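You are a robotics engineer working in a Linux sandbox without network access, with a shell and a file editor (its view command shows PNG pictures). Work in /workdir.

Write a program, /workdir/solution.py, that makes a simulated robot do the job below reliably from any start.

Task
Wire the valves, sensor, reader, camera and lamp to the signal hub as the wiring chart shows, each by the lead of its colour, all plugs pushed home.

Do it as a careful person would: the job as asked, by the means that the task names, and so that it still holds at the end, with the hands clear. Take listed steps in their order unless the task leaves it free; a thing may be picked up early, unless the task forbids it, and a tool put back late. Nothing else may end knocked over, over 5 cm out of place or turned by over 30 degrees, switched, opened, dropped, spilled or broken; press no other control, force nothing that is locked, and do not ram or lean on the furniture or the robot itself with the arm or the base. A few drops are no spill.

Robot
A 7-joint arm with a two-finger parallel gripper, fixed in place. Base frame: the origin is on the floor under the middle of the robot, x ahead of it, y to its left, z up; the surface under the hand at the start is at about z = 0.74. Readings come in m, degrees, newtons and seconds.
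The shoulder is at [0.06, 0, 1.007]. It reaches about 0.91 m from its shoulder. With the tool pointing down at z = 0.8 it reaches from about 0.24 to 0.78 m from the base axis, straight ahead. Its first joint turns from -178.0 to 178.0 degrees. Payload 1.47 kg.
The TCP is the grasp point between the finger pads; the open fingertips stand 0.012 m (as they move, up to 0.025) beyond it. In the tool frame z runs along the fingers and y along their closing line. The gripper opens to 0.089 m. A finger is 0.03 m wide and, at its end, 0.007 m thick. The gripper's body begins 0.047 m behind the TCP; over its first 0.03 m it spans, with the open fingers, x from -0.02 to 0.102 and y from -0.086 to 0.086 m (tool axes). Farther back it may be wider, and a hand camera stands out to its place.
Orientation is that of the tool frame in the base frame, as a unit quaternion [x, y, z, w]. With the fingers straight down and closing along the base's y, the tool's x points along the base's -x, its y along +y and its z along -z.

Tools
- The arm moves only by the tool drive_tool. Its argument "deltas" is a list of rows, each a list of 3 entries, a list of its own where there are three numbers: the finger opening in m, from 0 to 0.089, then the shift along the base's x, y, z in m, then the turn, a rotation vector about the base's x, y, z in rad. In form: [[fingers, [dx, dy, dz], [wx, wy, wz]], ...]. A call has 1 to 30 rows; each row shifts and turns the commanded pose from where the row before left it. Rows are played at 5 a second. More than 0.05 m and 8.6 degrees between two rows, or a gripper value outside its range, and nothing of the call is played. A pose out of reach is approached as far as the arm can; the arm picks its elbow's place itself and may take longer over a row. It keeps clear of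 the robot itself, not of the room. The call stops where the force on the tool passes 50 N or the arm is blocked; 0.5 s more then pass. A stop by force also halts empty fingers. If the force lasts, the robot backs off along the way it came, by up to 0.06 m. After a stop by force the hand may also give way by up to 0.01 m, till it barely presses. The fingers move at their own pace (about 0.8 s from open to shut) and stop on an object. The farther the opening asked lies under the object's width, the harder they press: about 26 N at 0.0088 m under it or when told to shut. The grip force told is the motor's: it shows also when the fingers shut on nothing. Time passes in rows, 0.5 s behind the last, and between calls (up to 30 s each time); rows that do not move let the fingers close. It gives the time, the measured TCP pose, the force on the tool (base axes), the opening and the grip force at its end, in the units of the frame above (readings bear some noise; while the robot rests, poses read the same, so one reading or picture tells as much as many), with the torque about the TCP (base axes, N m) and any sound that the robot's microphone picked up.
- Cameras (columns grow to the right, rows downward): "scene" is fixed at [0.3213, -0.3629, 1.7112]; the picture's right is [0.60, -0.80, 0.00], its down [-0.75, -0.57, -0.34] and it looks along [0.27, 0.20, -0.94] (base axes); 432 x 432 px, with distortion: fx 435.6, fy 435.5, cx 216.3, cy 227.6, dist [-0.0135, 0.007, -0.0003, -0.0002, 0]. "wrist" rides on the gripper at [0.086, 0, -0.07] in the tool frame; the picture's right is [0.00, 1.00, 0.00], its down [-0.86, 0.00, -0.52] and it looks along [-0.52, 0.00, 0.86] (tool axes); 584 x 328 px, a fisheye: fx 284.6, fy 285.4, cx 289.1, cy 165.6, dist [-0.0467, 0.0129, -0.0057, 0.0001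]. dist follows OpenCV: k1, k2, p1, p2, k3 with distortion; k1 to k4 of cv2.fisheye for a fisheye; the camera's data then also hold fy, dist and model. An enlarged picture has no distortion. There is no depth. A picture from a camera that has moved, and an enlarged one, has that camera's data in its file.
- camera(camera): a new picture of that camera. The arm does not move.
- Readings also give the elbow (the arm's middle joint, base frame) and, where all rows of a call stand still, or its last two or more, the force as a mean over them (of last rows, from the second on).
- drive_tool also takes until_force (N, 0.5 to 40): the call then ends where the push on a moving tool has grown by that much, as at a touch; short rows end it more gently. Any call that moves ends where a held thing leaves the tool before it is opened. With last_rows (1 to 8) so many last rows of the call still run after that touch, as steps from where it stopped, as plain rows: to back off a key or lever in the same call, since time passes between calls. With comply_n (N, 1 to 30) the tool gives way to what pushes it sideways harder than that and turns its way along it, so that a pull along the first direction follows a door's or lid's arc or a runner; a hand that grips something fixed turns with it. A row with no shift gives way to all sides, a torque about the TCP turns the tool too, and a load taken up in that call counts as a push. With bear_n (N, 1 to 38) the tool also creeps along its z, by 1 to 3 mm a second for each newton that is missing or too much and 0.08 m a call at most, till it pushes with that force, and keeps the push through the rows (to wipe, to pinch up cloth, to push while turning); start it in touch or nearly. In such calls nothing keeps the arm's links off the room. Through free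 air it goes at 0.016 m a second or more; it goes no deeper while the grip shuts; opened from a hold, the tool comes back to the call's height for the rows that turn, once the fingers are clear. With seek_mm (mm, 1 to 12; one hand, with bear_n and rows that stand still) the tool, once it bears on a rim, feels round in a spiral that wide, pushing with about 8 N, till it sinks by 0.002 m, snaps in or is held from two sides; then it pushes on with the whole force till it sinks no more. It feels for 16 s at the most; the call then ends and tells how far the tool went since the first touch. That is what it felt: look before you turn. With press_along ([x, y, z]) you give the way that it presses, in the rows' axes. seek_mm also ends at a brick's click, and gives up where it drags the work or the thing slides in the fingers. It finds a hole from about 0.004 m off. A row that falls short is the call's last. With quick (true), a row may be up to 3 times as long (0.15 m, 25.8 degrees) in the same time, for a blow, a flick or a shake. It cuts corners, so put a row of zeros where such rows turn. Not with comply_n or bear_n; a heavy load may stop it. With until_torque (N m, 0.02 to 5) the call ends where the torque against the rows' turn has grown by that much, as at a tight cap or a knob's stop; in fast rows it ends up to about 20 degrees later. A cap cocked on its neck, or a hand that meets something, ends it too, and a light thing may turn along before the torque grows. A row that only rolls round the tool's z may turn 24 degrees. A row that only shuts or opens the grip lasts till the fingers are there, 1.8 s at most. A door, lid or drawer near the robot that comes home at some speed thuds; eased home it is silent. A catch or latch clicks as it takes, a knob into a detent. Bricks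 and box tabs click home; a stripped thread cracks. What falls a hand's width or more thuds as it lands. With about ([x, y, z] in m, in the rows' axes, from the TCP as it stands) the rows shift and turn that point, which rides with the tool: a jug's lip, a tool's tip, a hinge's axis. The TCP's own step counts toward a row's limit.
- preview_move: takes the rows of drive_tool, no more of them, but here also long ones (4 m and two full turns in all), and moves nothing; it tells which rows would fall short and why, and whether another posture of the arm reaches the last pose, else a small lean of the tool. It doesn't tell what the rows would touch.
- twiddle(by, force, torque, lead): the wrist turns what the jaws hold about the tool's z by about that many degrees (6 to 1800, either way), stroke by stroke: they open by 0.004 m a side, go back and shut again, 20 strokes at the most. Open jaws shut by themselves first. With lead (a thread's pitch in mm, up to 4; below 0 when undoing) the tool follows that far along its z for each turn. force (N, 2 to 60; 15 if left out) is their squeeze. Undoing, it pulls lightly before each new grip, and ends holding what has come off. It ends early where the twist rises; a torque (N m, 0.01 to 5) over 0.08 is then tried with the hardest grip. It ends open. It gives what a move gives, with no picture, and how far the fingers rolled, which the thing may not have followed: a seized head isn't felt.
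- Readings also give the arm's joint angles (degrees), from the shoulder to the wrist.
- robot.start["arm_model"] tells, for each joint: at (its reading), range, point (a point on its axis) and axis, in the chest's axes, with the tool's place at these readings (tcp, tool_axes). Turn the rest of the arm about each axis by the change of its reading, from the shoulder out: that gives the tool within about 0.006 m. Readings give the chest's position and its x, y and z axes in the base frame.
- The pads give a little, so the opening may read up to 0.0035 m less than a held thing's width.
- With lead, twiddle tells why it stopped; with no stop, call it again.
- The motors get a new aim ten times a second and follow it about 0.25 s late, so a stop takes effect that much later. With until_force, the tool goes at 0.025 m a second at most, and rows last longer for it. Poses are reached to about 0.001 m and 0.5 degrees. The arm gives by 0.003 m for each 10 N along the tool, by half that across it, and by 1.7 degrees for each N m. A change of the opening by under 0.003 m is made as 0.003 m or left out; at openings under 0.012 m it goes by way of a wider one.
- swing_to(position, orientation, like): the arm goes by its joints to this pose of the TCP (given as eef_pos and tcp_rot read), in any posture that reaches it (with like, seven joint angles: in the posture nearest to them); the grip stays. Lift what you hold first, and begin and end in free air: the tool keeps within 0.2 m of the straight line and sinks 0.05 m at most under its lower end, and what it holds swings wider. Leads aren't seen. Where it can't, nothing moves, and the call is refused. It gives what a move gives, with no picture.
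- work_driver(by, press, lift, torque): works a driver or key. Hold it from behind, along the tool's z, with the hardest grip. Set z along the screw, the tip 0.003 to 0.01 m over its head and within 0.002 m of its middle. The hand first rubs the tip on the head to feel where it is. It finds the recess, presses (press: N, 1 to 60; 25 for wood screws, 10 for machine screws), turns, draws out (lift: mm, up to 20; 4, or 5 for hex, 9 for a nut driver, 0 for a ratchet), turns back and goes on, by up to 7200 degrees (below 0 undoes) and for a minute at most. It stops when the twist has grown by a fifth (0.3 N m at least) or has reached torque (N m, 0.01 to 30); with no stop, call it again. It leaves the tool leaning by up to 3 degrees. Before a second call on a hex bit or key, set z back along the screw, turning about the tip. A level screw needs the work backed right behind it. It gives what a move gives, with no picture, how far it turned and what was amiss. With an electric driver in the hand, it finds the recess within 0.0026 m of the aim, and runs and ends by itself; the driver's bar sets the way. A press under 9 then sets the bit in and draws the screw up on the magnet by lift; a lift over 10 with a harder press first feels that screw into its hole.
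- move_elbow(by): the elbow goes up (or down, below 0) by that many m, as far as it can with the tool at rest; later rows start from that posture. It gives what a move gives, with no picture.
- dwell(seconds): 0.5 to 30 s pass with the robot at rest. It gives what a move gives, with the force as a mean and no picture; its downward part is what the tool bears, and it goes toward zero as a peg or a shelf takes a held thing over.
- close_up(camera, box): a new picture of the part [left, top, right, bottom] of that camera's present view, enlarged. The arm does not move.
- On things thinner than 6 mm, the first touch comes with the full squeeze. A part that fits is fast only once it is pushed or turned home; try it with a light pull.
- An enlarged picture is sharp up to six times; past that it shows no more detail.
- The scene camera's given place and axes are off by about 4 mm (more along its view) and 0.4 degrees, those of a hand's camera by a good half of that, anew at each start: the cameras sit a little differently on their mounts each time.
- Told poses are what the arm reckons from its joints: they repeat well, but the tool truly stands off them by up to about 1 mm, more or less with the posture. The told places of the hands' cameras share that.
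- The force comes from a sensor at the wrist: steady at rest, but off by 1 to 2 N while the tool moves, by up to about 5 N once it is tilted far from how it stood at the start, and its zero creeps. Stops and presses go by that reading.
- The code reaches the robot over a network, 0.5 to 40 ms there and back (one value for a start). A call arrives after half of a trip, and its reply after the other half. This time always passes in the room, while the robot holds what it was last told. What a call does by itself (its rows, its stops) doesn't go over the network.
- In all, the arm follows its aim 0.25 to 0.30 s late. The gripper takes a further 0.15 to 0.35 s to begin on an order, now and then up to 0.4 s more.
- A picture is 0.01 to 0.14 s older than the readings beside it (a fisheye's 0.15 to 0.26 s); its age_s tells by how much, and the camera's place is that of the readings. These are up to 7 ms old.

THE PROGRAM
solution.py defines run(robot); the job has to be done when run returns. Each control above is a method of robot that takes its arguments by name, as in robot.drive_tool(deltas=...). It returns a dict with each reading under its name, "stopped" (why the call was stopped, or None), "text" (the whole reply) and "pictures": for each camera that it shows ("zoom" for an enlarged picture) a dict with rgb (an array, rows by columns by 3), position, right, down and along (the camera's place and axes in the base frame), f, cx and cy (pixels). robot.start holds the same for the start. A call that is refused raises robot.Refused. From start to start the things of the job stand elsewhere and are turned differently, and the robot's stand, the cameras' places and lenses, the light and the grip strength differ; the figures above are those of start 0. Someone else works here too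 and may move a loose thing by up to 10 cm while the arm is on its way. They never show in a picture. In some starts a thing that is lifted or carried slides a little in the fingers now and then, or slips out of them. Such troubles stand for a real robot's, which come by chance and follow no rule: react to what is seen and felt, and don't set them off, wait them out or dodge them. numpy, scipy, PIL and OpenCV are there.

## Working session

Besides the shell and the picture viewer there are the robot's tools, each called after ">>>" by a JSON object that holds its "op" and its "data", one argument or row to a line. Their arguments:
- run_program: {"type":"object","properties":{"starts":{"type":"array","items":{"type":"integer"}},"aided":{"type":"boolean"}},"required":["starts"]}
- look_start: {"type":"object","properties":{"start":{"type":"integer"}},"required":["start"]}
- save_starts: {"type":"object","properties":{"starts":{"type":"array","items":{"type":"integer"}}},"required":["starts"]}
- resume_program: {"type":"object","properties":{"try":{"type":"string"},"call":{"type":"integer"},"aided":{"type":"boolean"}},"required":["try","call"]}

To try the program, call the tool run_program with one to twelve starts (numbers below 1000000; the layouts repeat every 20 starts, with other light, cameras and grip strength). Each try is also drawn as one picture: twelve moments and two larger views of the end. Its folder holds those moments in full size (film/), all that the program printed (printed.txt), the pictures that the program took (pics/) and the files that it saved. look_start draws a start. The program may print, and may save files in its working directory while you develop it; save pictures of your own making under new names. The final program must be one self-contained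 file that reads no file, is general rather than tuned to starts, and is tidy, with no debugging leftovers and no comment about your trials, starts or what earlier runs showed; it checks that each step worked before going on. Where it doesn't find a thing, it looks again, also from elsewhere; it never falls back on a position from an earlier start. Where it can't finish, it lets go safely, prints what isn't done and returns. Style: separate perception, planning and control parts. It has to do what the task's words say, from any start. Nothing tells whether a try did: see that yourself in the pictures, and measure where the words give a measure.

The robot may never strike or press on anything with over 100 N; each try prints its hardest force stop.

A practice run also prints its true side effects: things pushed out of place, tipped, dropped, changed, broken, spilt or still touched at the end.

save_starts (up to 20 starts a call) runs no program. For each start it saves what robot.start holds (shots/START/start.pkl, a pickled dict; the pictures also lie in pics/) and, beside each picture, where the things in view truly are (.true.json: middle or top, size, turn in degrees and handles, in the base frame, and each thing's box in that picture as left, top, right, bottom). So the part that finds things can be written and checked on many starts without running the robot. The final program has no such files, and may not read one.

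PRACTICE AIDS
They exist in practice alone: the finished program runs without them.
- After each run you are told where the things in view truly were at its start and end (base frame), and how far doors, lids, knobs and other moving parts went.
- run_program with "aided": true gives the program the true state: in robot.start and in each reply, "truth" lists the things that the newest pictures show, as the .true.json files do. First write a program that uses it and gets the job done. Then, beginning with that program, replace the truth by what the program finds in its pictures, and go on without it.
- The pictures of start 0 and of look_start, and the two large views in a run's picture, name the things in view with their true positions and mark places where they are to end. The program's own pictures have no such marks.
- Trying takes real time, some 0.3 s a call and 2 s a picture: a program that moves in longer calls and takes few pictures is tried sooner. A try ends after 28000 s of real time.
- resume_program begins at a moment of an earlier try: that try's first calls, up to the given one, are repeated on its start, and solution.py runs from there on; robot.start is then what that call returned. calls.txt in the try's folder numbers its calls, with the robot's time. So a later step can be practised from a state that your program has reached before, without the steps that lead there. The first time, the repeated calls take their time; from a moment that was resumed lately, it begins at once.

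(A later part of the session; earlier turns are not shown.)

View /workdir/dev/sc1.png

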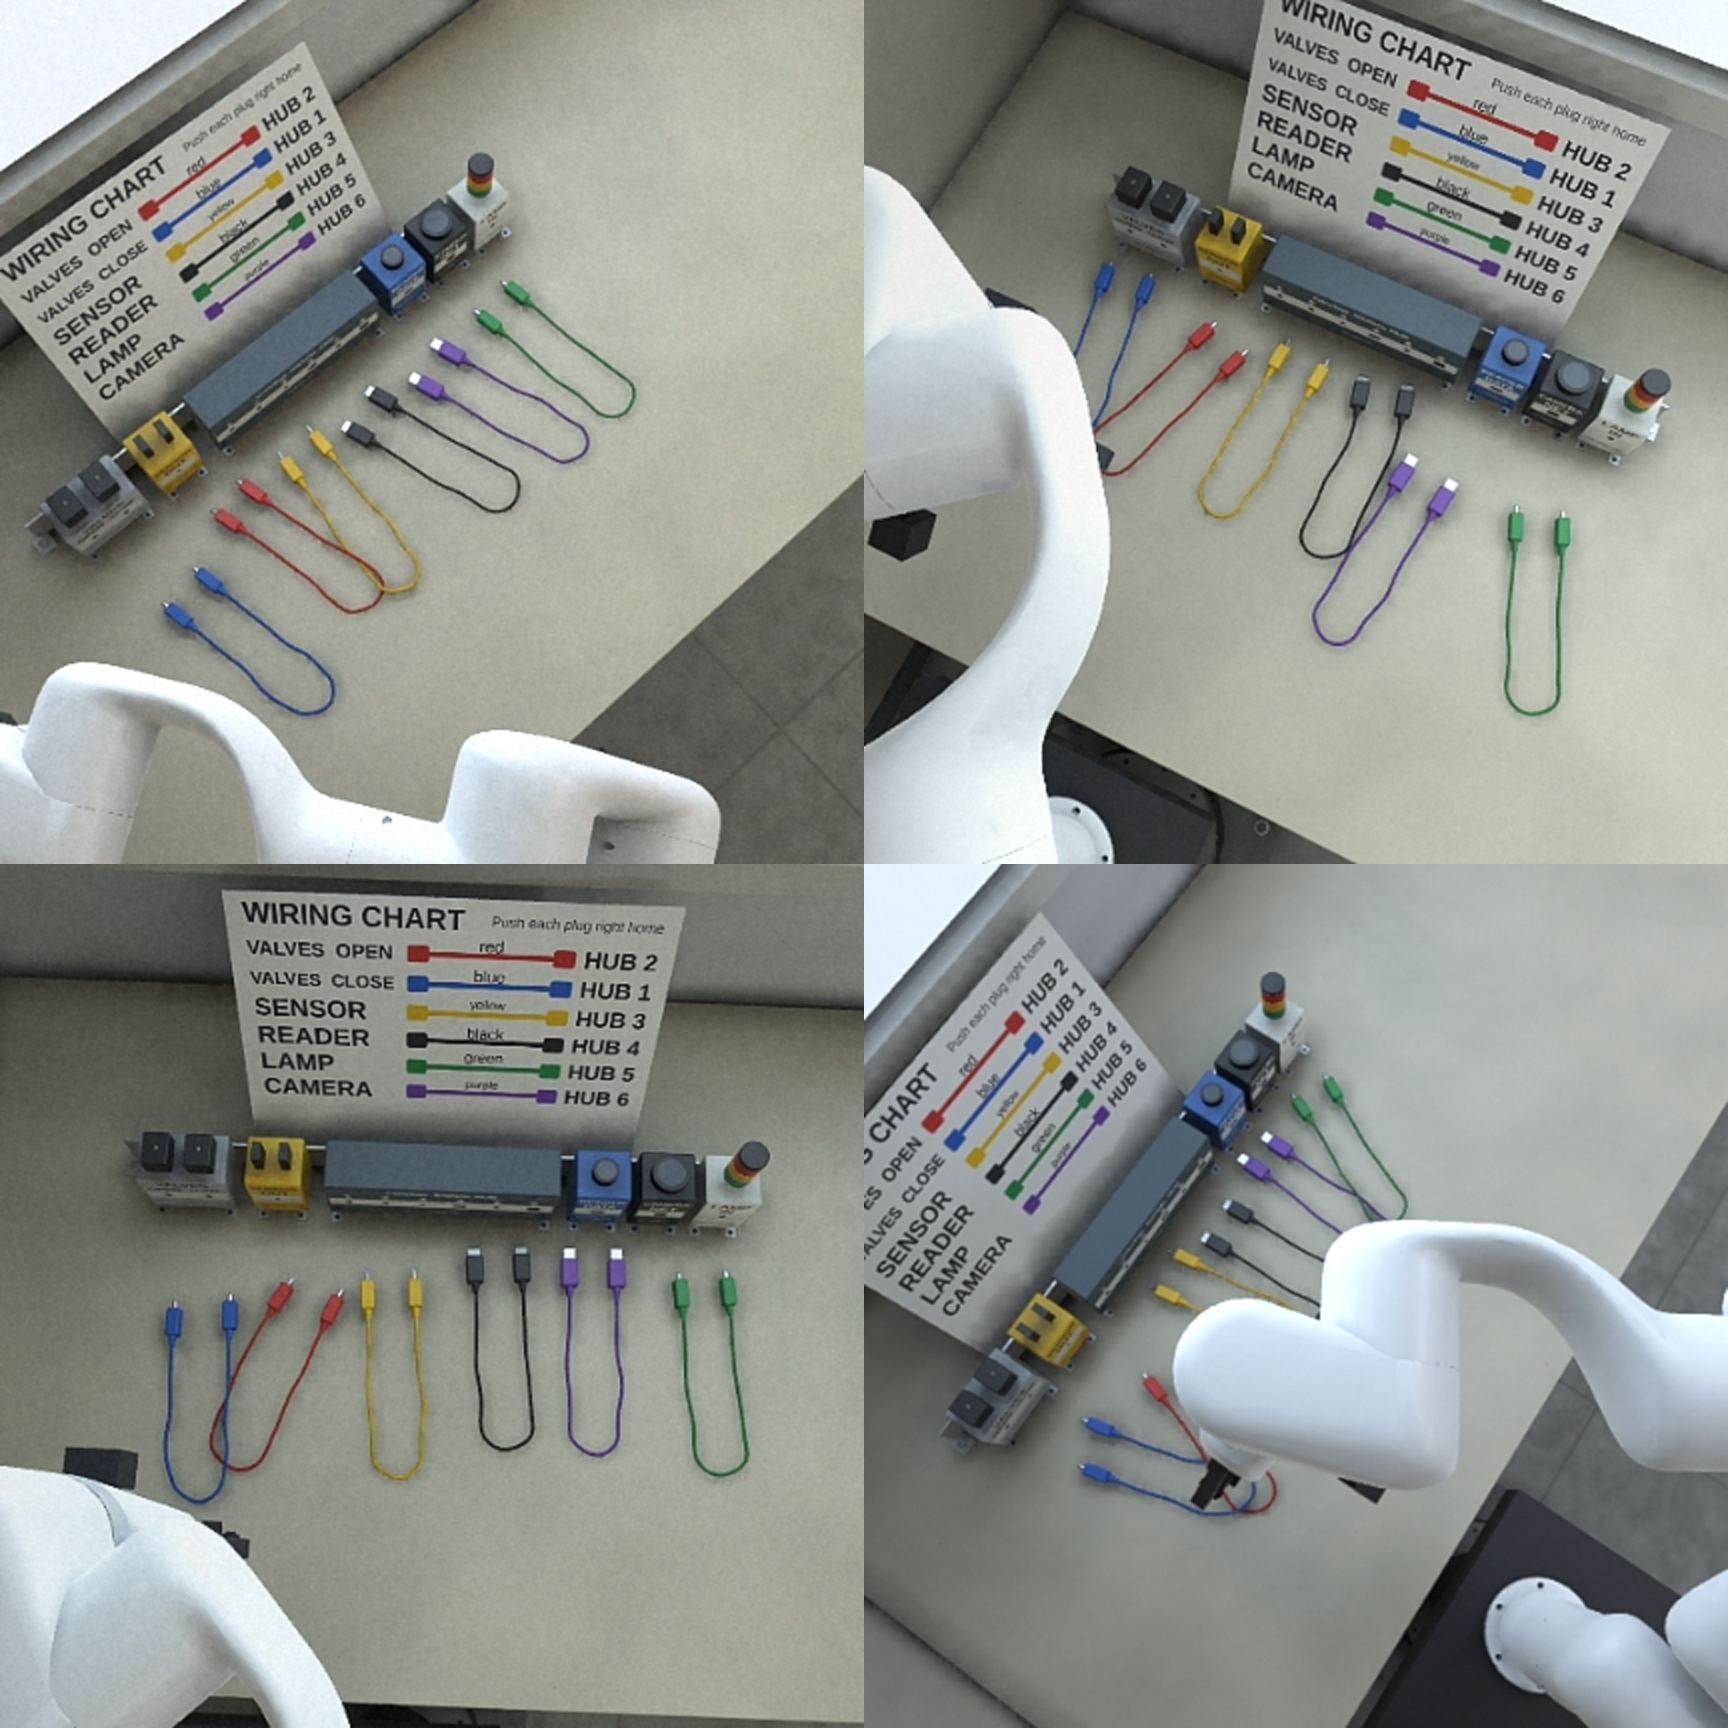

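View /workdir/dev/sc2.png

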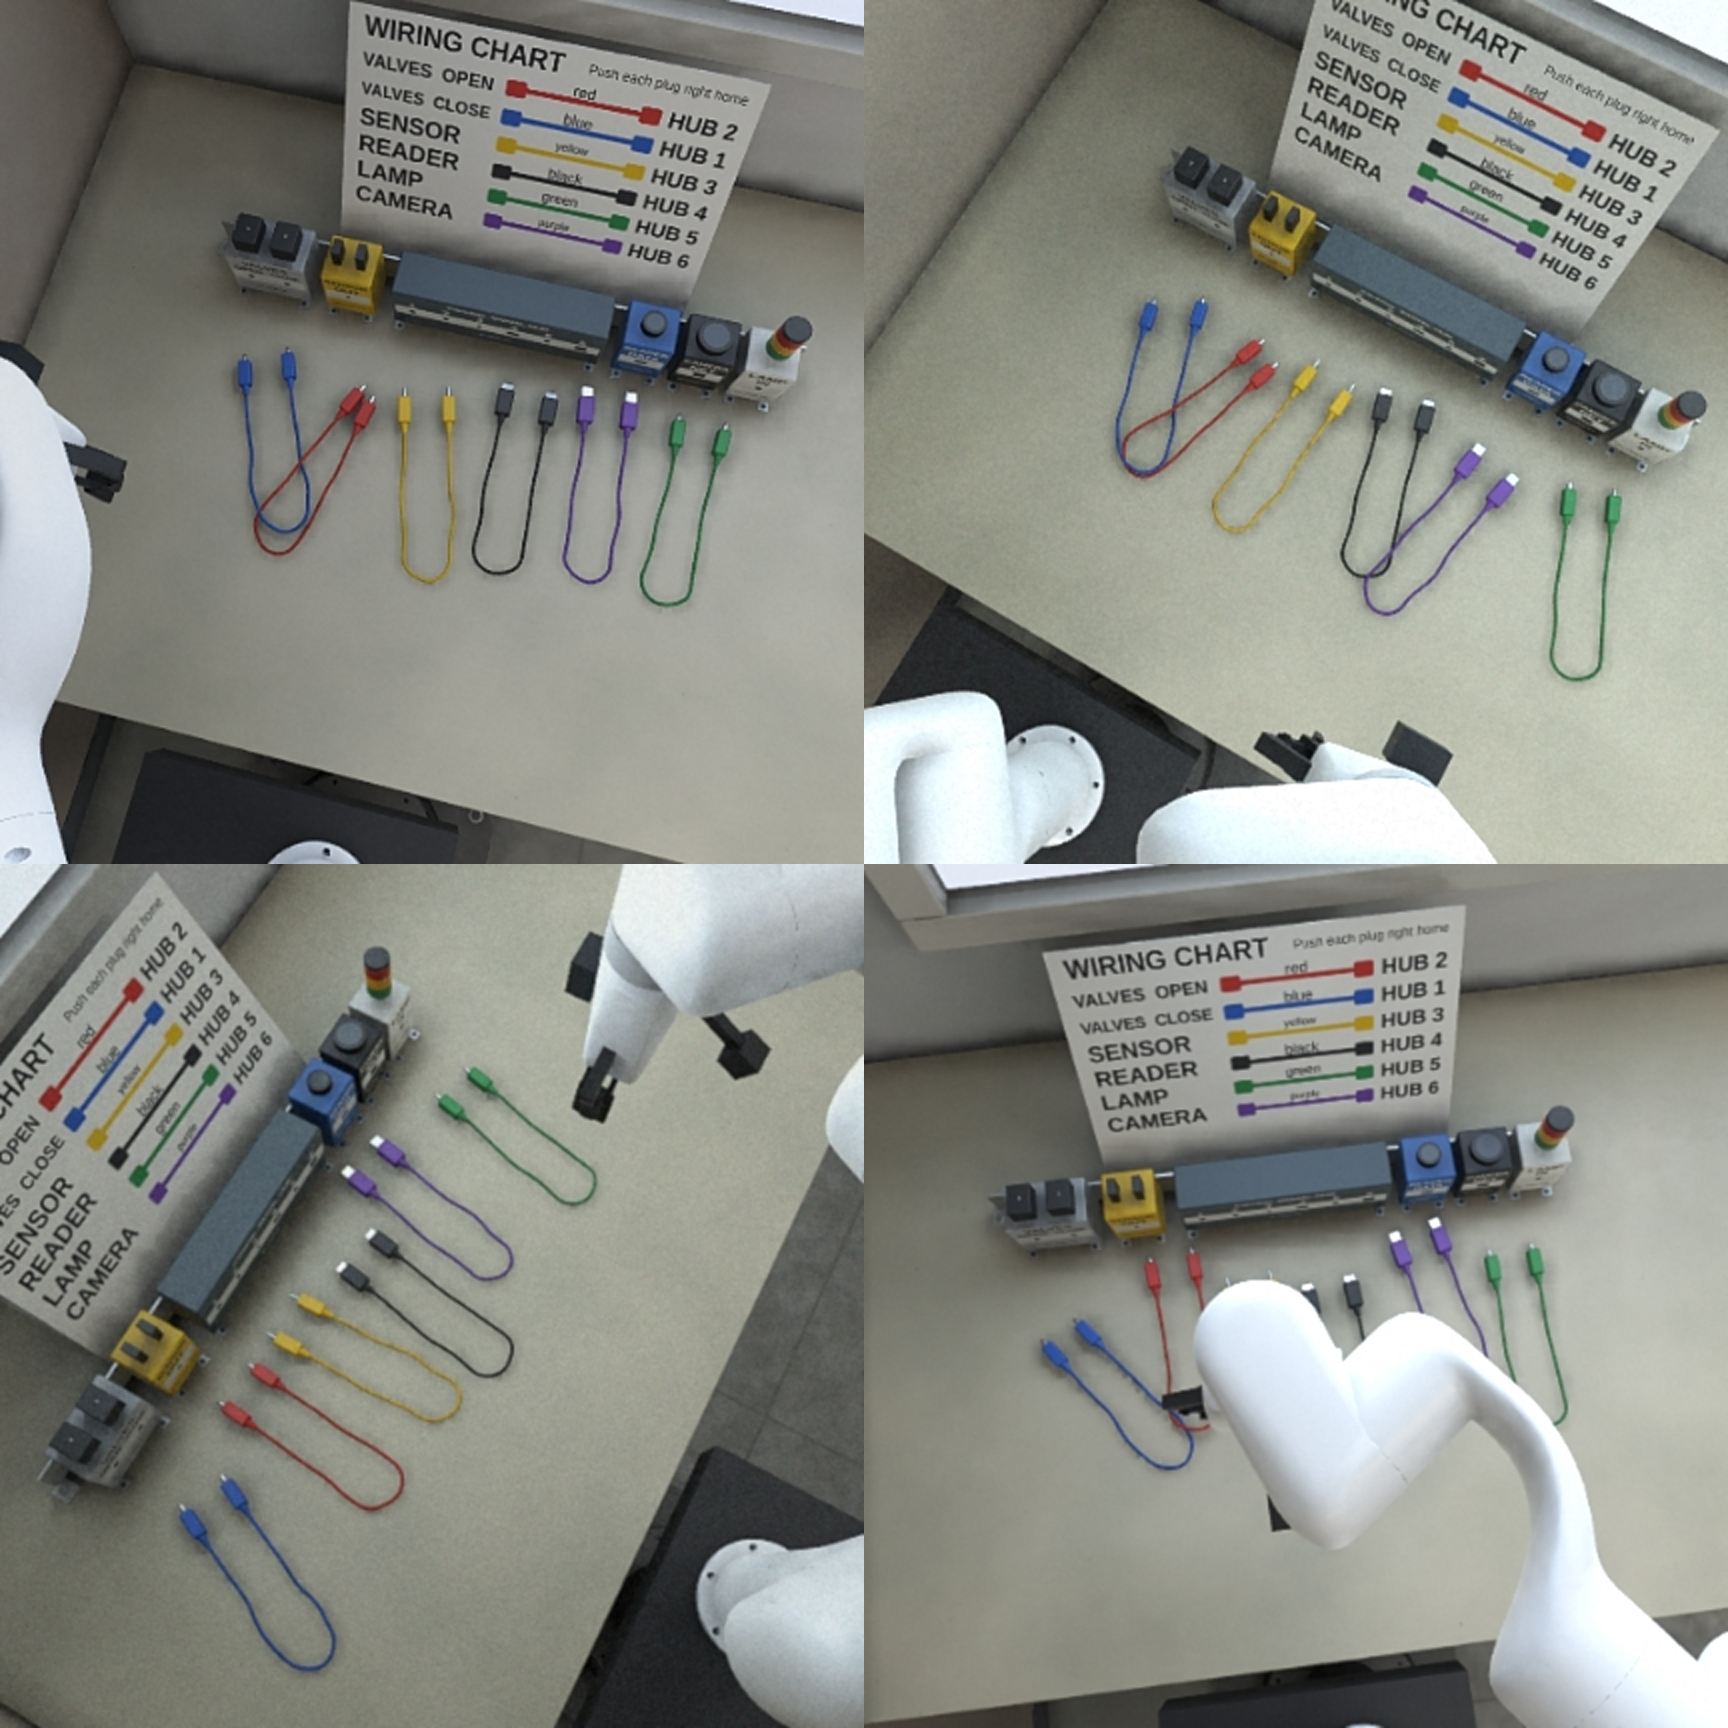

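View /workdir/dev/sc3.png

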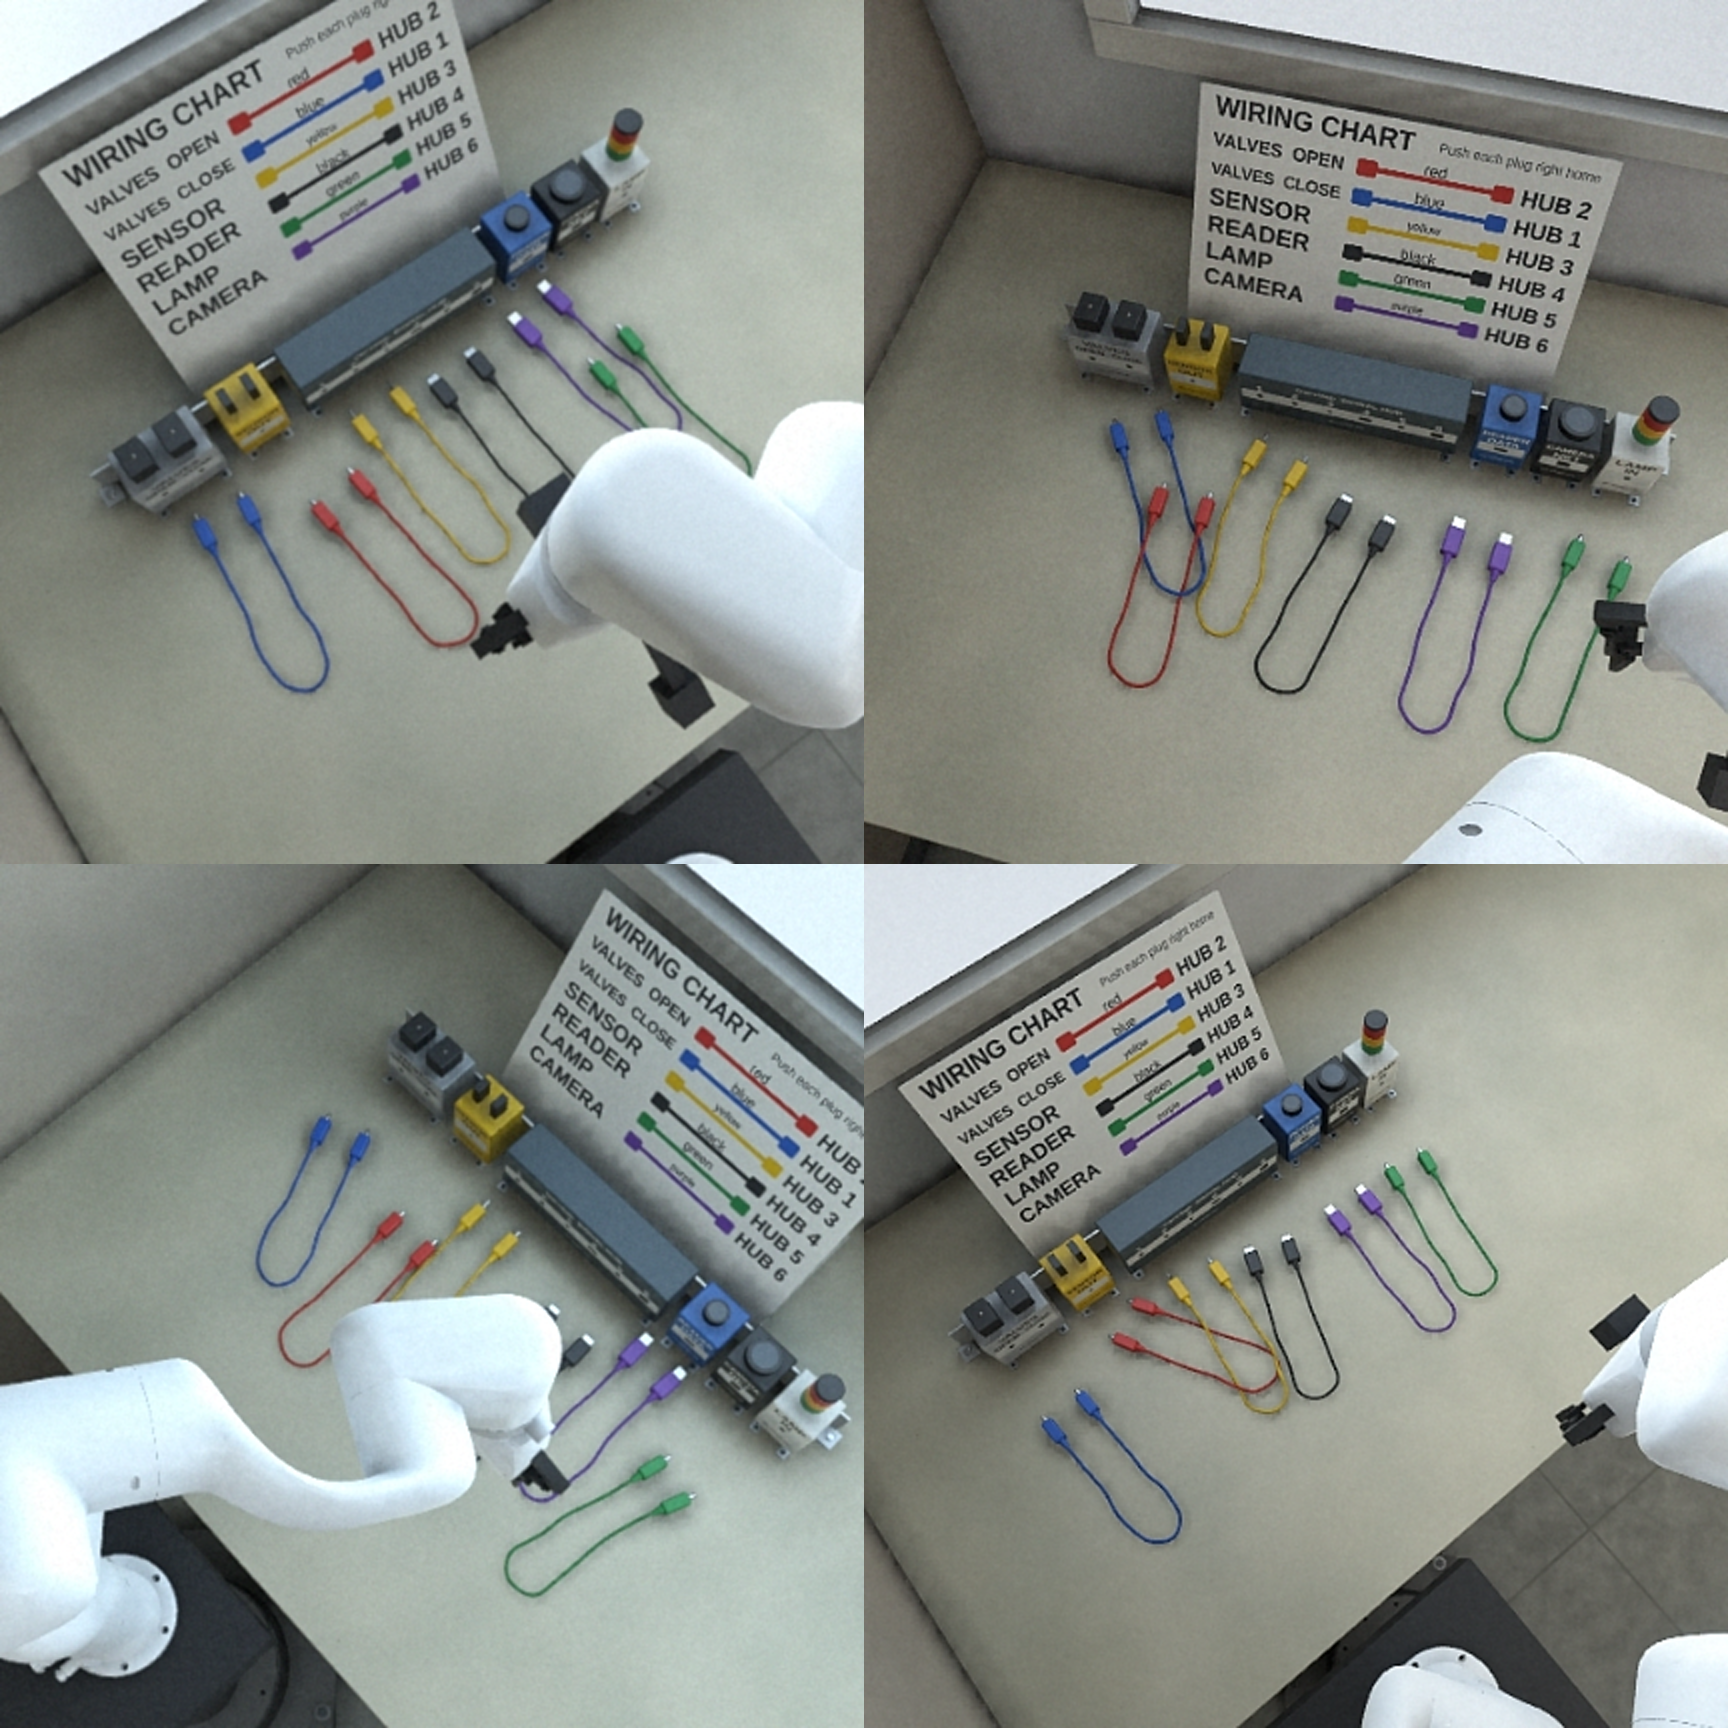

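View /workdir/dev/sc4.png

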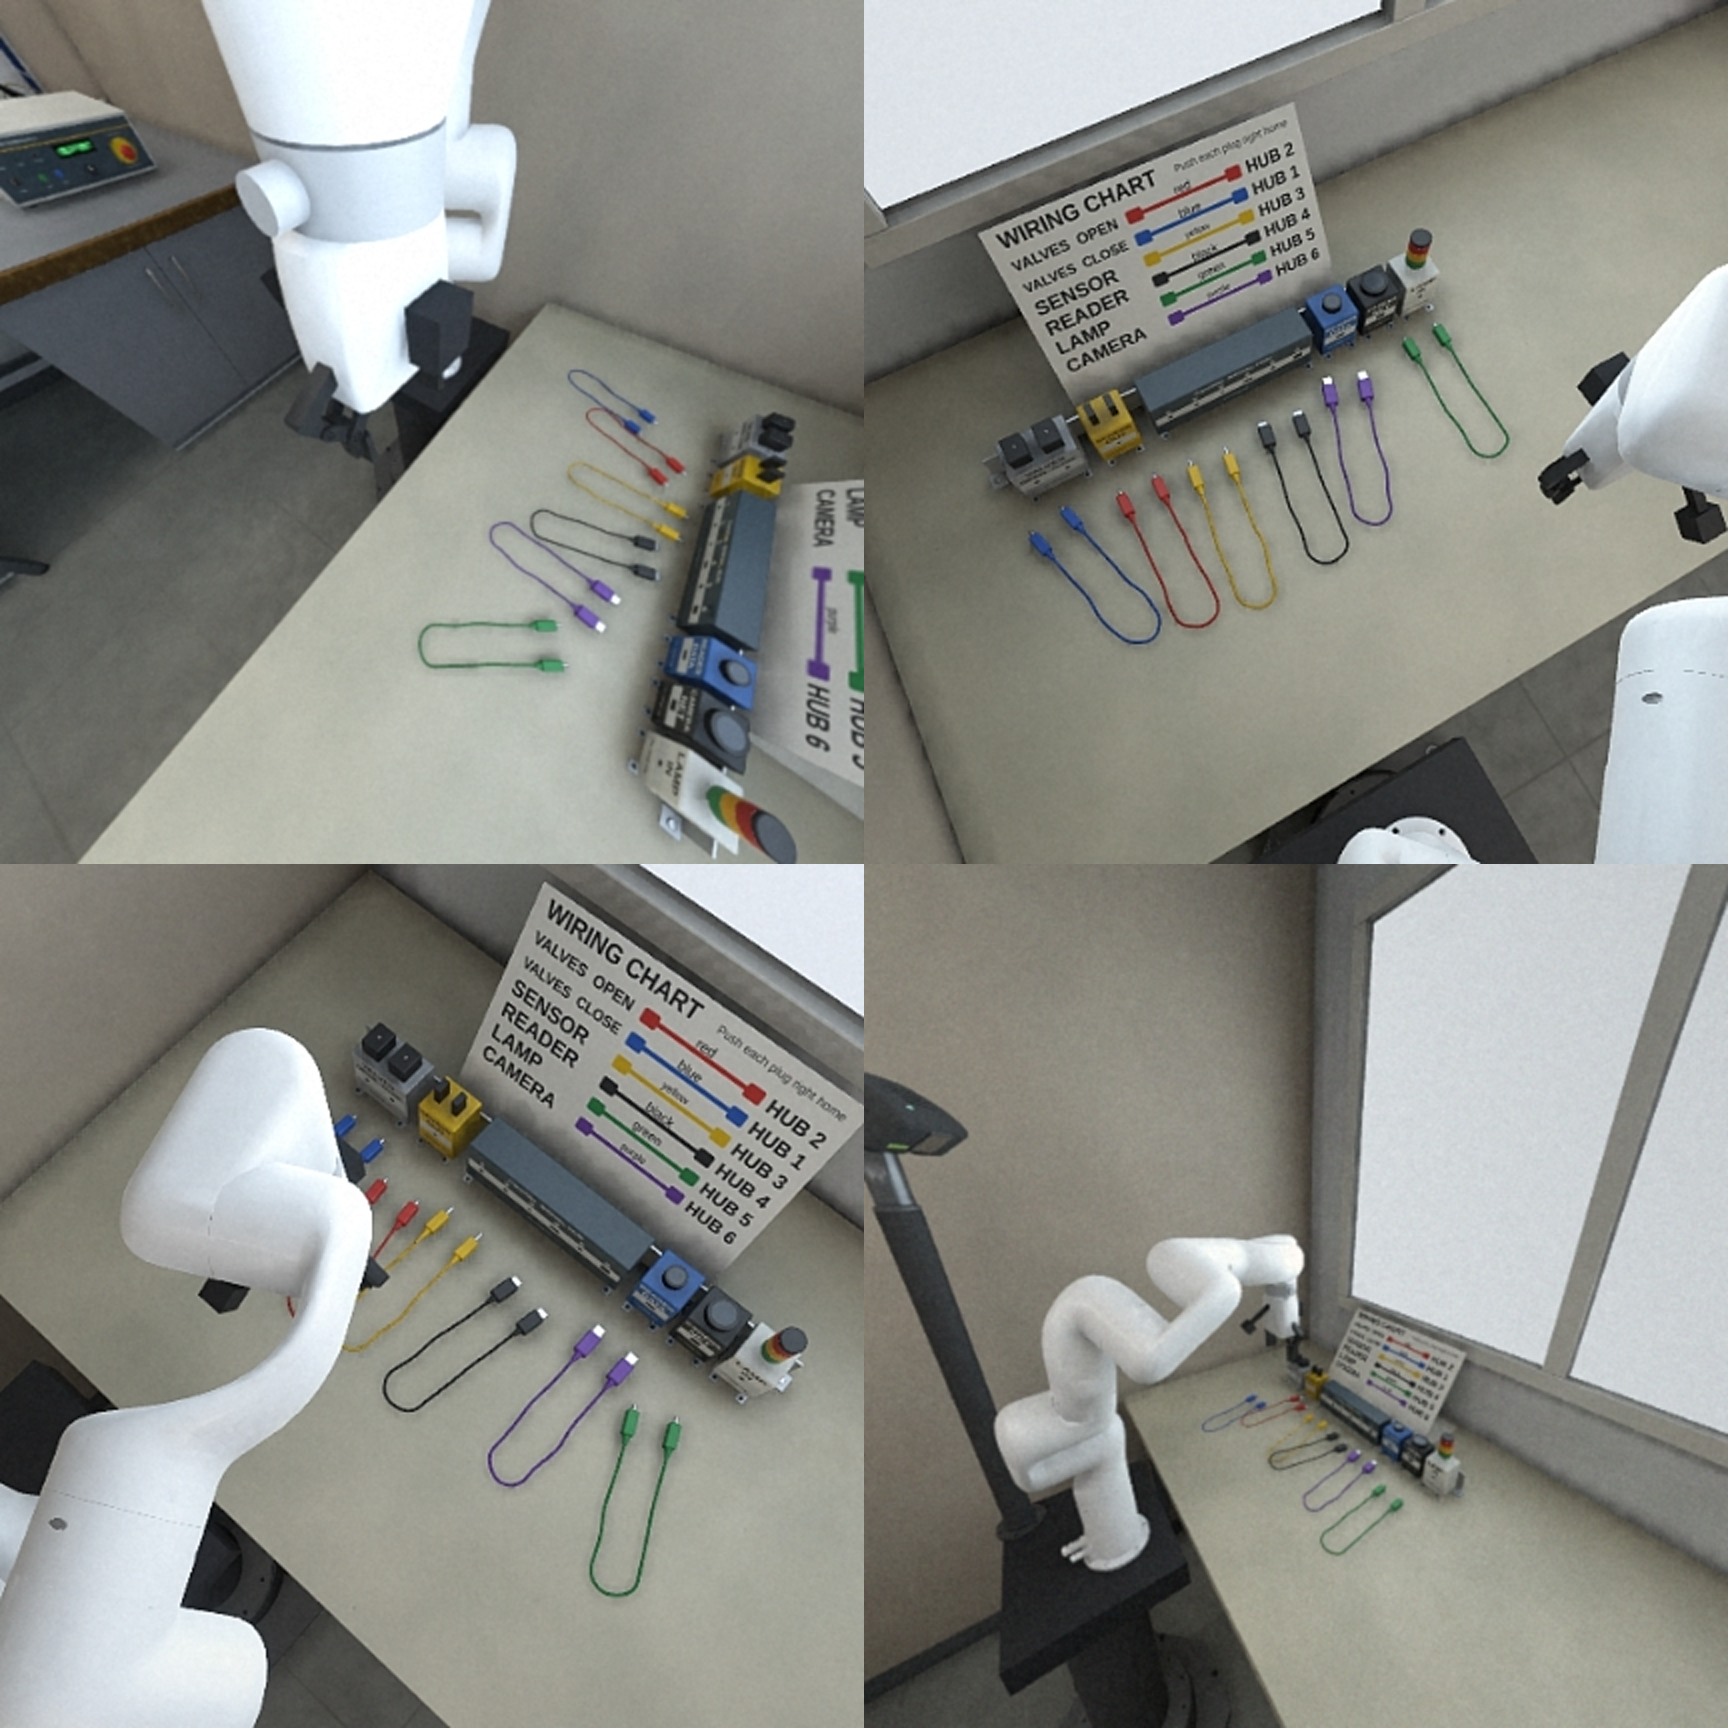

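```bash
cd /workdir; python3 -c "
import pickle,json,numpy as np
np.set_printoptions(precision=3,suppress=True,linewidth=200)
names=set()
for i in range(20):
    s=pickle.load(open(f'shots/{i}/start.pkl','rb'))
    w=s['pictures']['wrist']; sc=s['pictures']['scene']
    print(i,s['eef_pos'],s['tcp_rot'],s['chest position'],'W',w['rgb'].shape[:2],w['f'],w['model'],w['position']-np.array(s['eef_pos']),'S',sc['position'],sc['f'],sc.get('model'))
    T={}
    for c in ['scene','wrist']:
        for t in json.load(open(f'shots/{i}/pics/000_{c}.true.json'))['things']:
            names.add(t['name'])
            if 'plug' in t['name']: T[(t['name'][:3],)+tuple(t['centre'])]=(t['yaw'],t['size'],t['tilt'])
    print('    ',' '.join(f'{k[0]}({k[1]:.2f},{k[2]:.2f},{k[3]:.3f};{v[0]+90:.0f})' for k,v in T.items()))
print(names)
"; cat shots/16/start.pkl | head -c0; python3 -c "
import pickle
for i in (16,19):
    s=pickle.load(open(f'/workdir/shots/{i}/start.pkl','rb')); print(s['text'])
"
```

```text
0 [0.4798, -0.0244, 1.0114] [-0.001, 1.0, 0.0, 0.0] [-0.0001, 0.0001, 1.007] W (328, 584) 284.6 fisheye [-0.086  0.     0.07 ] S [ 0.321 -0.363  1.711] 435.6 radial
     red(0.60,0.05,0.747;-17) red(0.60,0.02,0.747;-11) blu(0.65,0.17,0.747;8) blu(0.66,0.12,0.747;8) yel(0.65,-0.01,0.747;-3) yel(0.64,-0.07,0.747;-3) bla(0.61,-0.11,0.747;8) bla(0.62,-0.16,0.747;8) gre(0.65,-0.36,0.747;15) gre(0.66,-0.41,0.747;15)
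1 [0.4364, 0.0976, 1.0399] [0.0, 1.0, 0.0, 0.0] [-0.0, -0.0002, 1.007] W (328, 584) 284.6 fisheye [-0.086 -0.001  0.07 ] S [ 0.388 -0.068  1.738] 420.2 radial
     red(0.58,0.10,0.747;11) red(0.59,0.05,0.747;11) blu(0.65,0.20,0.747;16) blu(0.66,0.15,0.747;16) yel(0.66,0.00,0.747;-4) yel(0.65,-0.05,0.747;-4) bla(0.64,-0.12,0.747;-9) bla(0.63,-0.17,0.747;-9) gre(0.57,-0.32,0.747;17) gre(0.58,-0.37,0.747;17)
2 [0.4303, -0.0237, 1.0194] [-0.001, 1.0, 0.001, 0.001] [0.0001, 0.0002, 1.0071] W (328, 584) 284.6 fisheye [-0.087  0.     0.07 ] S [0.381 0.013 1.746] 455.6 radial
     red(0.56,0.23,0.747;-9) red(0.56,0.17,0.747;-9) blu(0.64,0.31,0.747;29) blu(0.67,0.27,0.747;29) yel(0.65,0.16,0.747;6) yel(0.66,0.11,0.747;6) bla(0.60,0.04,0.747;-5) bla(0.59,-0.01,0.747;-5) gre(0.65,-0.20,0.747;2) gre(0.65,-0.25,0.747;2)
3 [0.3711, 0.1246, 1.0781] [0.0, 1.0, 0.0, 0.0] [0.0001, 0.0002, 1.007] W (328, 584) 284.6 fisheye [-0.085 -0.001  0.07 ] S [ 0.353 -0.041  1.744] 463.4 radial
     red(0.56,0.12,0.747;-7) red(0.56,0.07,0.747;-7) blu(0.66,0.23,0.747;3) blu(0.66,0.17,0.747;3) yel(0.65,0.04,0.747;12) yel(0.66,-0.01,0.747;12) bla(0.60,-0.05,0.747;31) bla(0.63,-0.11,0.748;30) gre(0.65,-0.31,0.747;-18) gre(0.63,-0.36,0.747;-18)
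4 [0.4324, 0.2692, 1.1139] [0.0, 1.0, 0.0, 0.0] [0.0, -0.0, 1.0069] W (328, 584) 284.6 fisheye [-0.086 -0.001  0.07 ] S [0.219 0.071 2.102] 595.2 radial
     red(0.63,0.03,0.747;16) red(0.64,-0.02,0.747;14) blu(0.58,0.14,0.747;11) blu(0.59,0.09,0.747;11) yel(0.64,-0.07,0.747;-3) yel(0.64,-0.12,0.747;-2) bla(0.61,-0.16,0.747;18) bla(0.63,-0.21,0.747;18) gre(0.62,-0.37,0.747;8) gre(0.63,-0.42,0.747;8)
5 [0.3802, 0.0935, 1.1202] [-0.001, 1.0, 0.0, 0.001] [-0.0001, -0.0, 1.0071] W (328, 584) 284.6 fisheye [-0.086 -0.001  0.07 ] S [ 0.29  -0.16   1.721] 445.4 radial
     red(0.64,0.12,0.747;-19) red(0.62,0.07,0.747;-19) blu(0.65,0.26,0.747;8) blu(0.66,0.21,0.747;8) yel(0.65,0.03,0.747;-4) yel(0.65,-0.02,0.747;-4) bla(0.65,-0.08,0.747;13) bla(0.66,-0.13,0.747;13) gre(0.58,-0.30,0.747;19) gre(0.60,-0.35,0.747;19)
6 [0.3501, 0.1518, 1.0875] [0.0, 1.0, 0.0, 0.0] [0.0001, 0.0001, 1.0071] W (328, 584) 284.6 fisheye [-0.086 -0.001  0.07 ] S [ 0.371 -0.048  1.754] 475.2 radial
     red(0.61,0.13,0.747;-29) red(0.59,0.07,0.747;-22) blu(0.57,0.24,0.747;1) blu(0.58,0.18,0.748;4) yel(0.61,0.03,0.747;5) yel(0.62,-0.02,0.747;5) bla(0.65,-0.09,0.747;4) bla(0.65,-0.14,0.747;4) gre(0.63,-0.31,0.747;5) gre(0.63,-0.36,0.747;5)
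7 [0.4381, -0.0128, 1.0568] [-0.001, 1.0, 0.0, 0.0] [0.0002, 0.0, 1.0071] W (328, 584) 284.6 fisheye [-0.087 -0.     0.07 ] S [0.378 0.023 1.729] 402.5 radial
     red(0.60,0.02,0.747;-17) red(0.58,-0.03,0.747;-20) blu(0.60,0.14,0.747;13) blu(0.63,0.09,0.747;12) yel(0.66,-0.09,0.747;8) yel(0.66,-0.14,0.747;8) bla(0.64,-0.18,0.747;3) bla(0.64,-0.23,0.747;3) gre(0.66,-0.39,0.747;-22) gre(0.64,-0.44,0.747;-27)
8 [0.3902, 0.2487, 1.0945] [-0.001, 1.0, 0.0, 0.0] [0.0001, -0.0, 1.007] W (328, 584) 284.6 fisheye [-0.086  0.001  0.07 ] S [ 0.305 -0.076  1.728] 440.2 radial
     red(0.59,0.10,0.748;-24) red(0.58,0.08,0.747;-11) blu(0.60,0.23,0.747;18) blu(0.62,0.19,0.747;21) yel(0.60,0.04,0.747;14) yel(0.61,-0.01,0.747;14) bla(0.64,-0.07,0.747;1) bla(0.64,-0.12,0.747;1) gre(0.65,-0.28,0.747;2) gre(0.65,-0.33,0.747;-4)
9 [0.2731, -0.2567, 1.1026] [0.0, 1.0, 0.0, 0.0] [-0.0001, 0.0, 1.007] W (328, 584) 284.6 fisheye [-0.085 -0.     0.07 ] S [ 0.349 -0.159  1.749] 433.4 radial
     red(0.60,0.05,0.747;-21) red(0.58,0.02,0.747;-19) blu(0.58,0.18,0.747;13) blu(0.61,0.13,0.747;14) yel(0.60,-0.02,0.747;-7) yel(0.60,-0.07,0.747;-7) bla(0.61,-0.12,0.747;15) bla(0.63,-0.17,0.747;13) gre(0.62,-0.36,0.747;21) gre(0.64,-0.41,0.747;21)
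10 [0.4344, -0.3102, 1.0303] [-0.001, 1.0, 0.0, 0.0] [0.0, 0.0001, 1.0069] W (328, 584) 284.6 fisheye [-0.085  0.     0.07 ] S [0.361 0.154 1.719] 447.6 radial
     red(0.64,0.10,0.747;-5) red(0.63,0.04,0.747;-5) blu(0.61,0.22,0.747;-24) blu(0.59,0.17,0.747;-24) yel(0.63,0.00,0.747;1) yel(0.63,-0.05,0.747;1) bla(0.60,-0.10,0.747;-10) bla(0.59,-0.15,0.747;-10) gre(0.61,-0.35,0.747;-14) gre(0.60,-0.40,0.747;-14)
11 [0.4595, 0.0437, 1.0116] [-0.002, 1.0, -0.001, 0.0] [-0.0001, 0.0, 1.0069] W (328, 584) 284.6 fisheye [-0.086  0.     0.07 ] S [0.373 0.031 1.745] 427.6 radial
     red(0.66,0.17,0.747;5) red(0.66,0.12,0.747;4) blu(0.57,0.30,0.747;36) blu(0.60,0.26,0.747;38) yel(0.62,0.09,0.747;3) yel(0.62,0.03,0.747;3) bla(0.60,-0.01,0.747;5) bla(0.60,-0.06,0.747;5) gre(0.61,-0.23,0.747;1) gre(0.61,-0.29,0.747;1)
12 [0.3909, -0.0288, 1.0692] [0.0, 1.0, 0.0, 0.0] [-0.0002, -0.0, 1.007] W (328, 584) 284.6 fisheye [-0.086  0.     0.07 ] S [0.386 0.095 1.731] 470.3 radial
     red(0.60,0.08,0.747;7) red(0.61,0.03,0.747;7) blu(0.66,0.19,0.747;-6) blu(0.65,0.14,0.747;-6) yel(0.66,-0.01,0.747;4) yel(0.66,-0.06,0.747;4) bla(0.64,-0.10,0.747;3) bla(0.64,-0.16,0.747;3) gre(0.56,-0.26,0.748;3) gre(0.57,-0.31,0.747;2)
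13 [0.4468, -0.293, 1.0294] [-0.001, 1.0, 0.0, 0.001] [-0.0001, -0.0002, 1.0068] W (328, 584) 284.6 fisheye [-0.085  0.001  0.07 ] S [ 0.238 -0.066  1.697] 466.9 radial
     red(0.57,0.18,0.748;0) red(0.57,0.13,0.747;0) blu(0.64,0.25,0.747;32) blu(0.66,0.20,0.747;32) yel(0.65,0.10,0.747;-15) yel(0.64,0.05,0.747;-15) bla(0.61,-0.01,0.747;-14) bla(0.59,-0.06,0.747;-14) gre(0.62,-0.26,0.747;-14) gre(0.61,-0.31,0.747;-14)
14 [0.4336, -0.1619, 1.0124] [0.0, 1.0, 0.0, 0.0] [0.0001, 0.0, 1.0067] W (328, 584) 284.6 fisheye [-0.085  0.001  0.07 ] S [ 0.242 -0.29   2.041] 595.2 radial
     red(0.57,0.12,0.747;3) red(0.57,0.07,0.747;3) blu(0.59,0.27,0.747;23) blu(0.61,0.22,0.747;23) yel(0.65,0.07,0.747;2) yel(0.65,0.01,0.747;2) bla(0.62,-0.08,0.747;3) bla(0.62,-0.13,0.747;3) gre(0.58,-0.28,0.747;-13) gre(0.57,-0.33,0.747;-21)
15 [0.2271, -0.2782, 1.0302] [0.0, 1.0, 0.0, 0.0] [0.0, -0.0, 1.0071] W (328, 584) 284.6 fisheye [-0.085 -0.001  0.07 ] S [0.293 0.029 1.725] 393.0 radial
     red(0.64,0.04,0.747;29) red(0.66,-0.01,0.747;33) blu(0.60,0.17,0.747;3) blu(0.60,0.12,0.747;3) yel(0.65,-0.06,0.748;-3) yel(0.64,-0.11,0.747;-3) bla(0.62,-0.16,0.747;-20) bla(0.60,-0.20,0.747;-20) gre(0.60,-0.38,0.747;-11) gre(0.59,-0.43,0.747;-11)
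16 [0.2738, -0.3749, 1.0833] [0.0, 1.0, 0.0, 0.0] [0.0, 0.0, 1.0071] W (328, 584) 284.6 fisheye [-0.085 -0.001  0.07 ] S [ 0.4   -0.499  1.299] 152.4 radial
     red(0.64,0.03,0.747;-25) red(0.61,-0.02,0.747;-25) blu(0.55,0.13,0.747;-20) blu(0.54,0.08,0.747;-20) yel(0.66,-0.07,0.747;-1) yel(0.66,-0.12,0.747;-1) bla(0.63,-0.17,0.747;16) bla(0.64,-0.22,0.747;16) gre(0.54,-0.39,0.747;35) gre(0.57,-0.43,0.747;35)
17 [0.3385, -0.3098, 1.0684] [0.0, 1.0, 0.0, 0.0] [0.0, 0.0001, 1.0071] W (328, 584) 284.6 fisheye [-0.085  0.001  0.07 ] S [0.259 0.063 1.736] 379.6 radial
     red(0.64,0.11,0.747;-1) red(0.63,0.06,0.747;-1) blu(0.64,0.23,0.747;15) blu(0.65,0.18,0.747;15) yel(0.63,0.01,0.747;-8) yel(0.62,-0.04,0.747;-8) bla(0.63,-0.10,0.747;-10) bla(0.62,-0.15,0.747;-10) gre(0.65,-0.36,0.747;-2) gre(0.65,-0.41,0.747;-2)
18 [0.4555, -0.048, 1.0297] [-0.001, 1.0, 0.001, 0.0] [0.0001, 0.0, 1.0071] W (328, 584) 284.6 fisheye [-0.085 -0.001  0.07 ] S [ 0.33  -0.294  1.72 ] 402.8 radial
     red(0.61,0.05,0.747;4) red(0.61,-0.00,0.747;4) blu(0.65,0.14,0.747;-2) blu(0.65,0.09,0.747;-2) yel(0.63,-0.04,0.747;-3) yel(0.63,-0.09,0.747;-3) bla(0.61,-0.17,0.747;-12) bla(0.60,-0.21,0.747;-12) gre(0.59,-0.39,0.747;24) gre(0.61,-0.43,0.747;24)
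19 [0.5126, 0.0526, 1.0384] [0.0, 1.0, 0.0, 0.0] [-0.0001, 0.0, 1.007] W (328, 584) 284.6 fisheye [-0.085 -0.001  0.07 ] S [ 0.051 -0.649  1.46 ] 184.6 radial
     red(0.66,0.20,0.747;-16) red(0.64,0.15,0.747;-16) blu(0.54,0.28,0.747;7) blu(0.55,0.23,0.747;7) yel(0.63,0.09,0.747;15) yel(0.65,0.04,0.747;11) bla(0.63,-0.02,0.747;-12) bla(0.62,-0.07,0.747;-11) gre(0.60,-0.23,0.747;2) gre(0.60,-0.28,0.747;2)
{'green lead', 'red plug', 'black lead', 'blue lead', 'black plug', 'yellow plug', 'purple lead', 'green plug', 'yellow lead', 'blue plug', 'red lead'}
time_s: 0.0
eef_pos: [0.2738, -0.3749, 1.0833]
tcp_rot: [0.0, 1.0, 0.0, 0.0]
force: [0.0, 0.0, 0.0]
moment: [0.0, 0.0, 0.0]
opening: 0.0887
grip_force: 0.2
joint angles: [-59.0, -9.1, -1.2, 107.7, -0.2, 81.4, 119.9]
elbow: [0.0619, -0.005, 1.305]
chest position: [0.0, 0.0, 1.0071]
chest axes: [[1.0, 0.0, 0.0], [0.0, 1.0, 0.0], [0.0, 0.0, 1.0]]
time_s: 0.0
eef_pos: [0.5126, 0.0526, 1.0384]
tcp_rot: [0.0, 1.0, 0.0, 0.0]
force: [0.0, 0.0, 0.0]
moment: [0.0, 0.0, 0.0]
opening: 0.0888
grip_force: 0.1
joint angles: [96.4, -29.5, -73.8, 108.8, -28.6, 81.4, -150.4]
elbow: [0.125, -0.125, 1.2691]
chest position: [-0.0001, 0.0, 1.007]
chest axes: [[1.0, 0.0004, 0.0], [-0.0004, 1.0, 0.0], [0.0, 0.0, 1.0]]
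```

```bash
cd /workdir; cat > dev/base.py <<'EOF'
import numpy as np, time, pickle, cv2
from scipy.spatial.transform import Rotation as Rot
DOWN = np.diag([-1.0, 1.0, -1.0])
def orient(yaw=0.0, lean=0.0, roll=0.0):
    return Rot.from_euler('ZXY', [yaw, roll, -lean], degrees=True).as_matrix() @ DOWN
class A:
    def __init__(s, robot):
        s.r = robot; s.last = robot.start
        s.p = np.array(robot.start['eef_pos']); s.R = Rot.from_quat(robot.start['tcp_rot']).as_matrix(); s.g = 0.089
        s.n = 0
    def go(s, p=None, R=None, g=None, step=0.04, turn=7, hold=0, **kw):
        p = s.p if p is None else np.array(p, float); R = s.R if R is None else R
        if g is not None: s.g = g
        d = p - s.p; w = Rot.from_matrix(R @ s.R.T).as_rotvec()
        n = int(max(1, np.ceil(np.linalg.norm(d) / step), np.ceil(np.degrees(np.linalg.norm(w)) / turn)))
        rows = [[s.g, list(d / n), list(w / n)]] * n + [[s.g, [0, 0, 0], [0, 0, 0]]] * hold
        for i in range(0, len(rows), 30):
            t = time.time()
            s.last = s.r.drive_tool(deltas=rows[i:i + 30], **kw)
            print('GO', np.round(p, 4), round(time.time() - t, 2), s.last['text'].replace('\n', ' | '))
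        s.p, s.R = p, R
        return s.last
    def keep(s, rep, name):
        pickle.dump({k: ({c: dict(p) for c, p in v.items()} if k == 'pictures' else v) for k, v in rep.items()}, open(name + '.pkl', 'wb'))
    def shot(s, name, cam='wrist'):
        t = time.time(); r = s.r.camera(camera=cam); print('CAM', name, round(time.time() - t, 2), r['text'].replace('\n', ' | ')); s.keep(r, name); return r
    def zoom(s, name, box, cam='wrist'):
        t = time.time(); r = s.r.close_up(camera=cam, box=box); print('ZOOM', name, round(time.time() - t, 2), r['text'].replace('\n', ' | '),{k:(v.shape if k=='rgb' else v) for k,v in r['pictures']['zoom'].items()}); s.keep(r, name); return r
EOF
cat dev/base.py > solution.py; cat >> solution.py <<'EOF'
def run(robot):
    a = A(robot)
    r = a.go([0.55, -0.12, 0.95], orient(0, 0))
    print(r.keys(), type(r['pictures']), list(r['pictures'].keys()))
    a.shot('top')
    a.go([0.58, -0.12, 0.88], orient(0, 30))
    a.shot('mid')
    for i, y in enumerate([0.14, 0.04, -0.06, -0.16, -0.26, -0.36]):
        a.go([0.62, y, 0.83], orient(0, 30), hold=1)
        a.shot(f'v{i}')
        a.zoom(f'z{i}', [192, 40, 392, 240])
    a.zoom('zz', [242, 90, 342, 190])
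    a.zoom('zw', [192, 90, 392, 190])
    a.go(g=0.015, hold=5)
    a.shot('shut')
    a.shot('scene', 'scene')
    a.zoom('scenez', [200, 150, 300, 250], 'scene')
EOF
```

```text
(no output)
```

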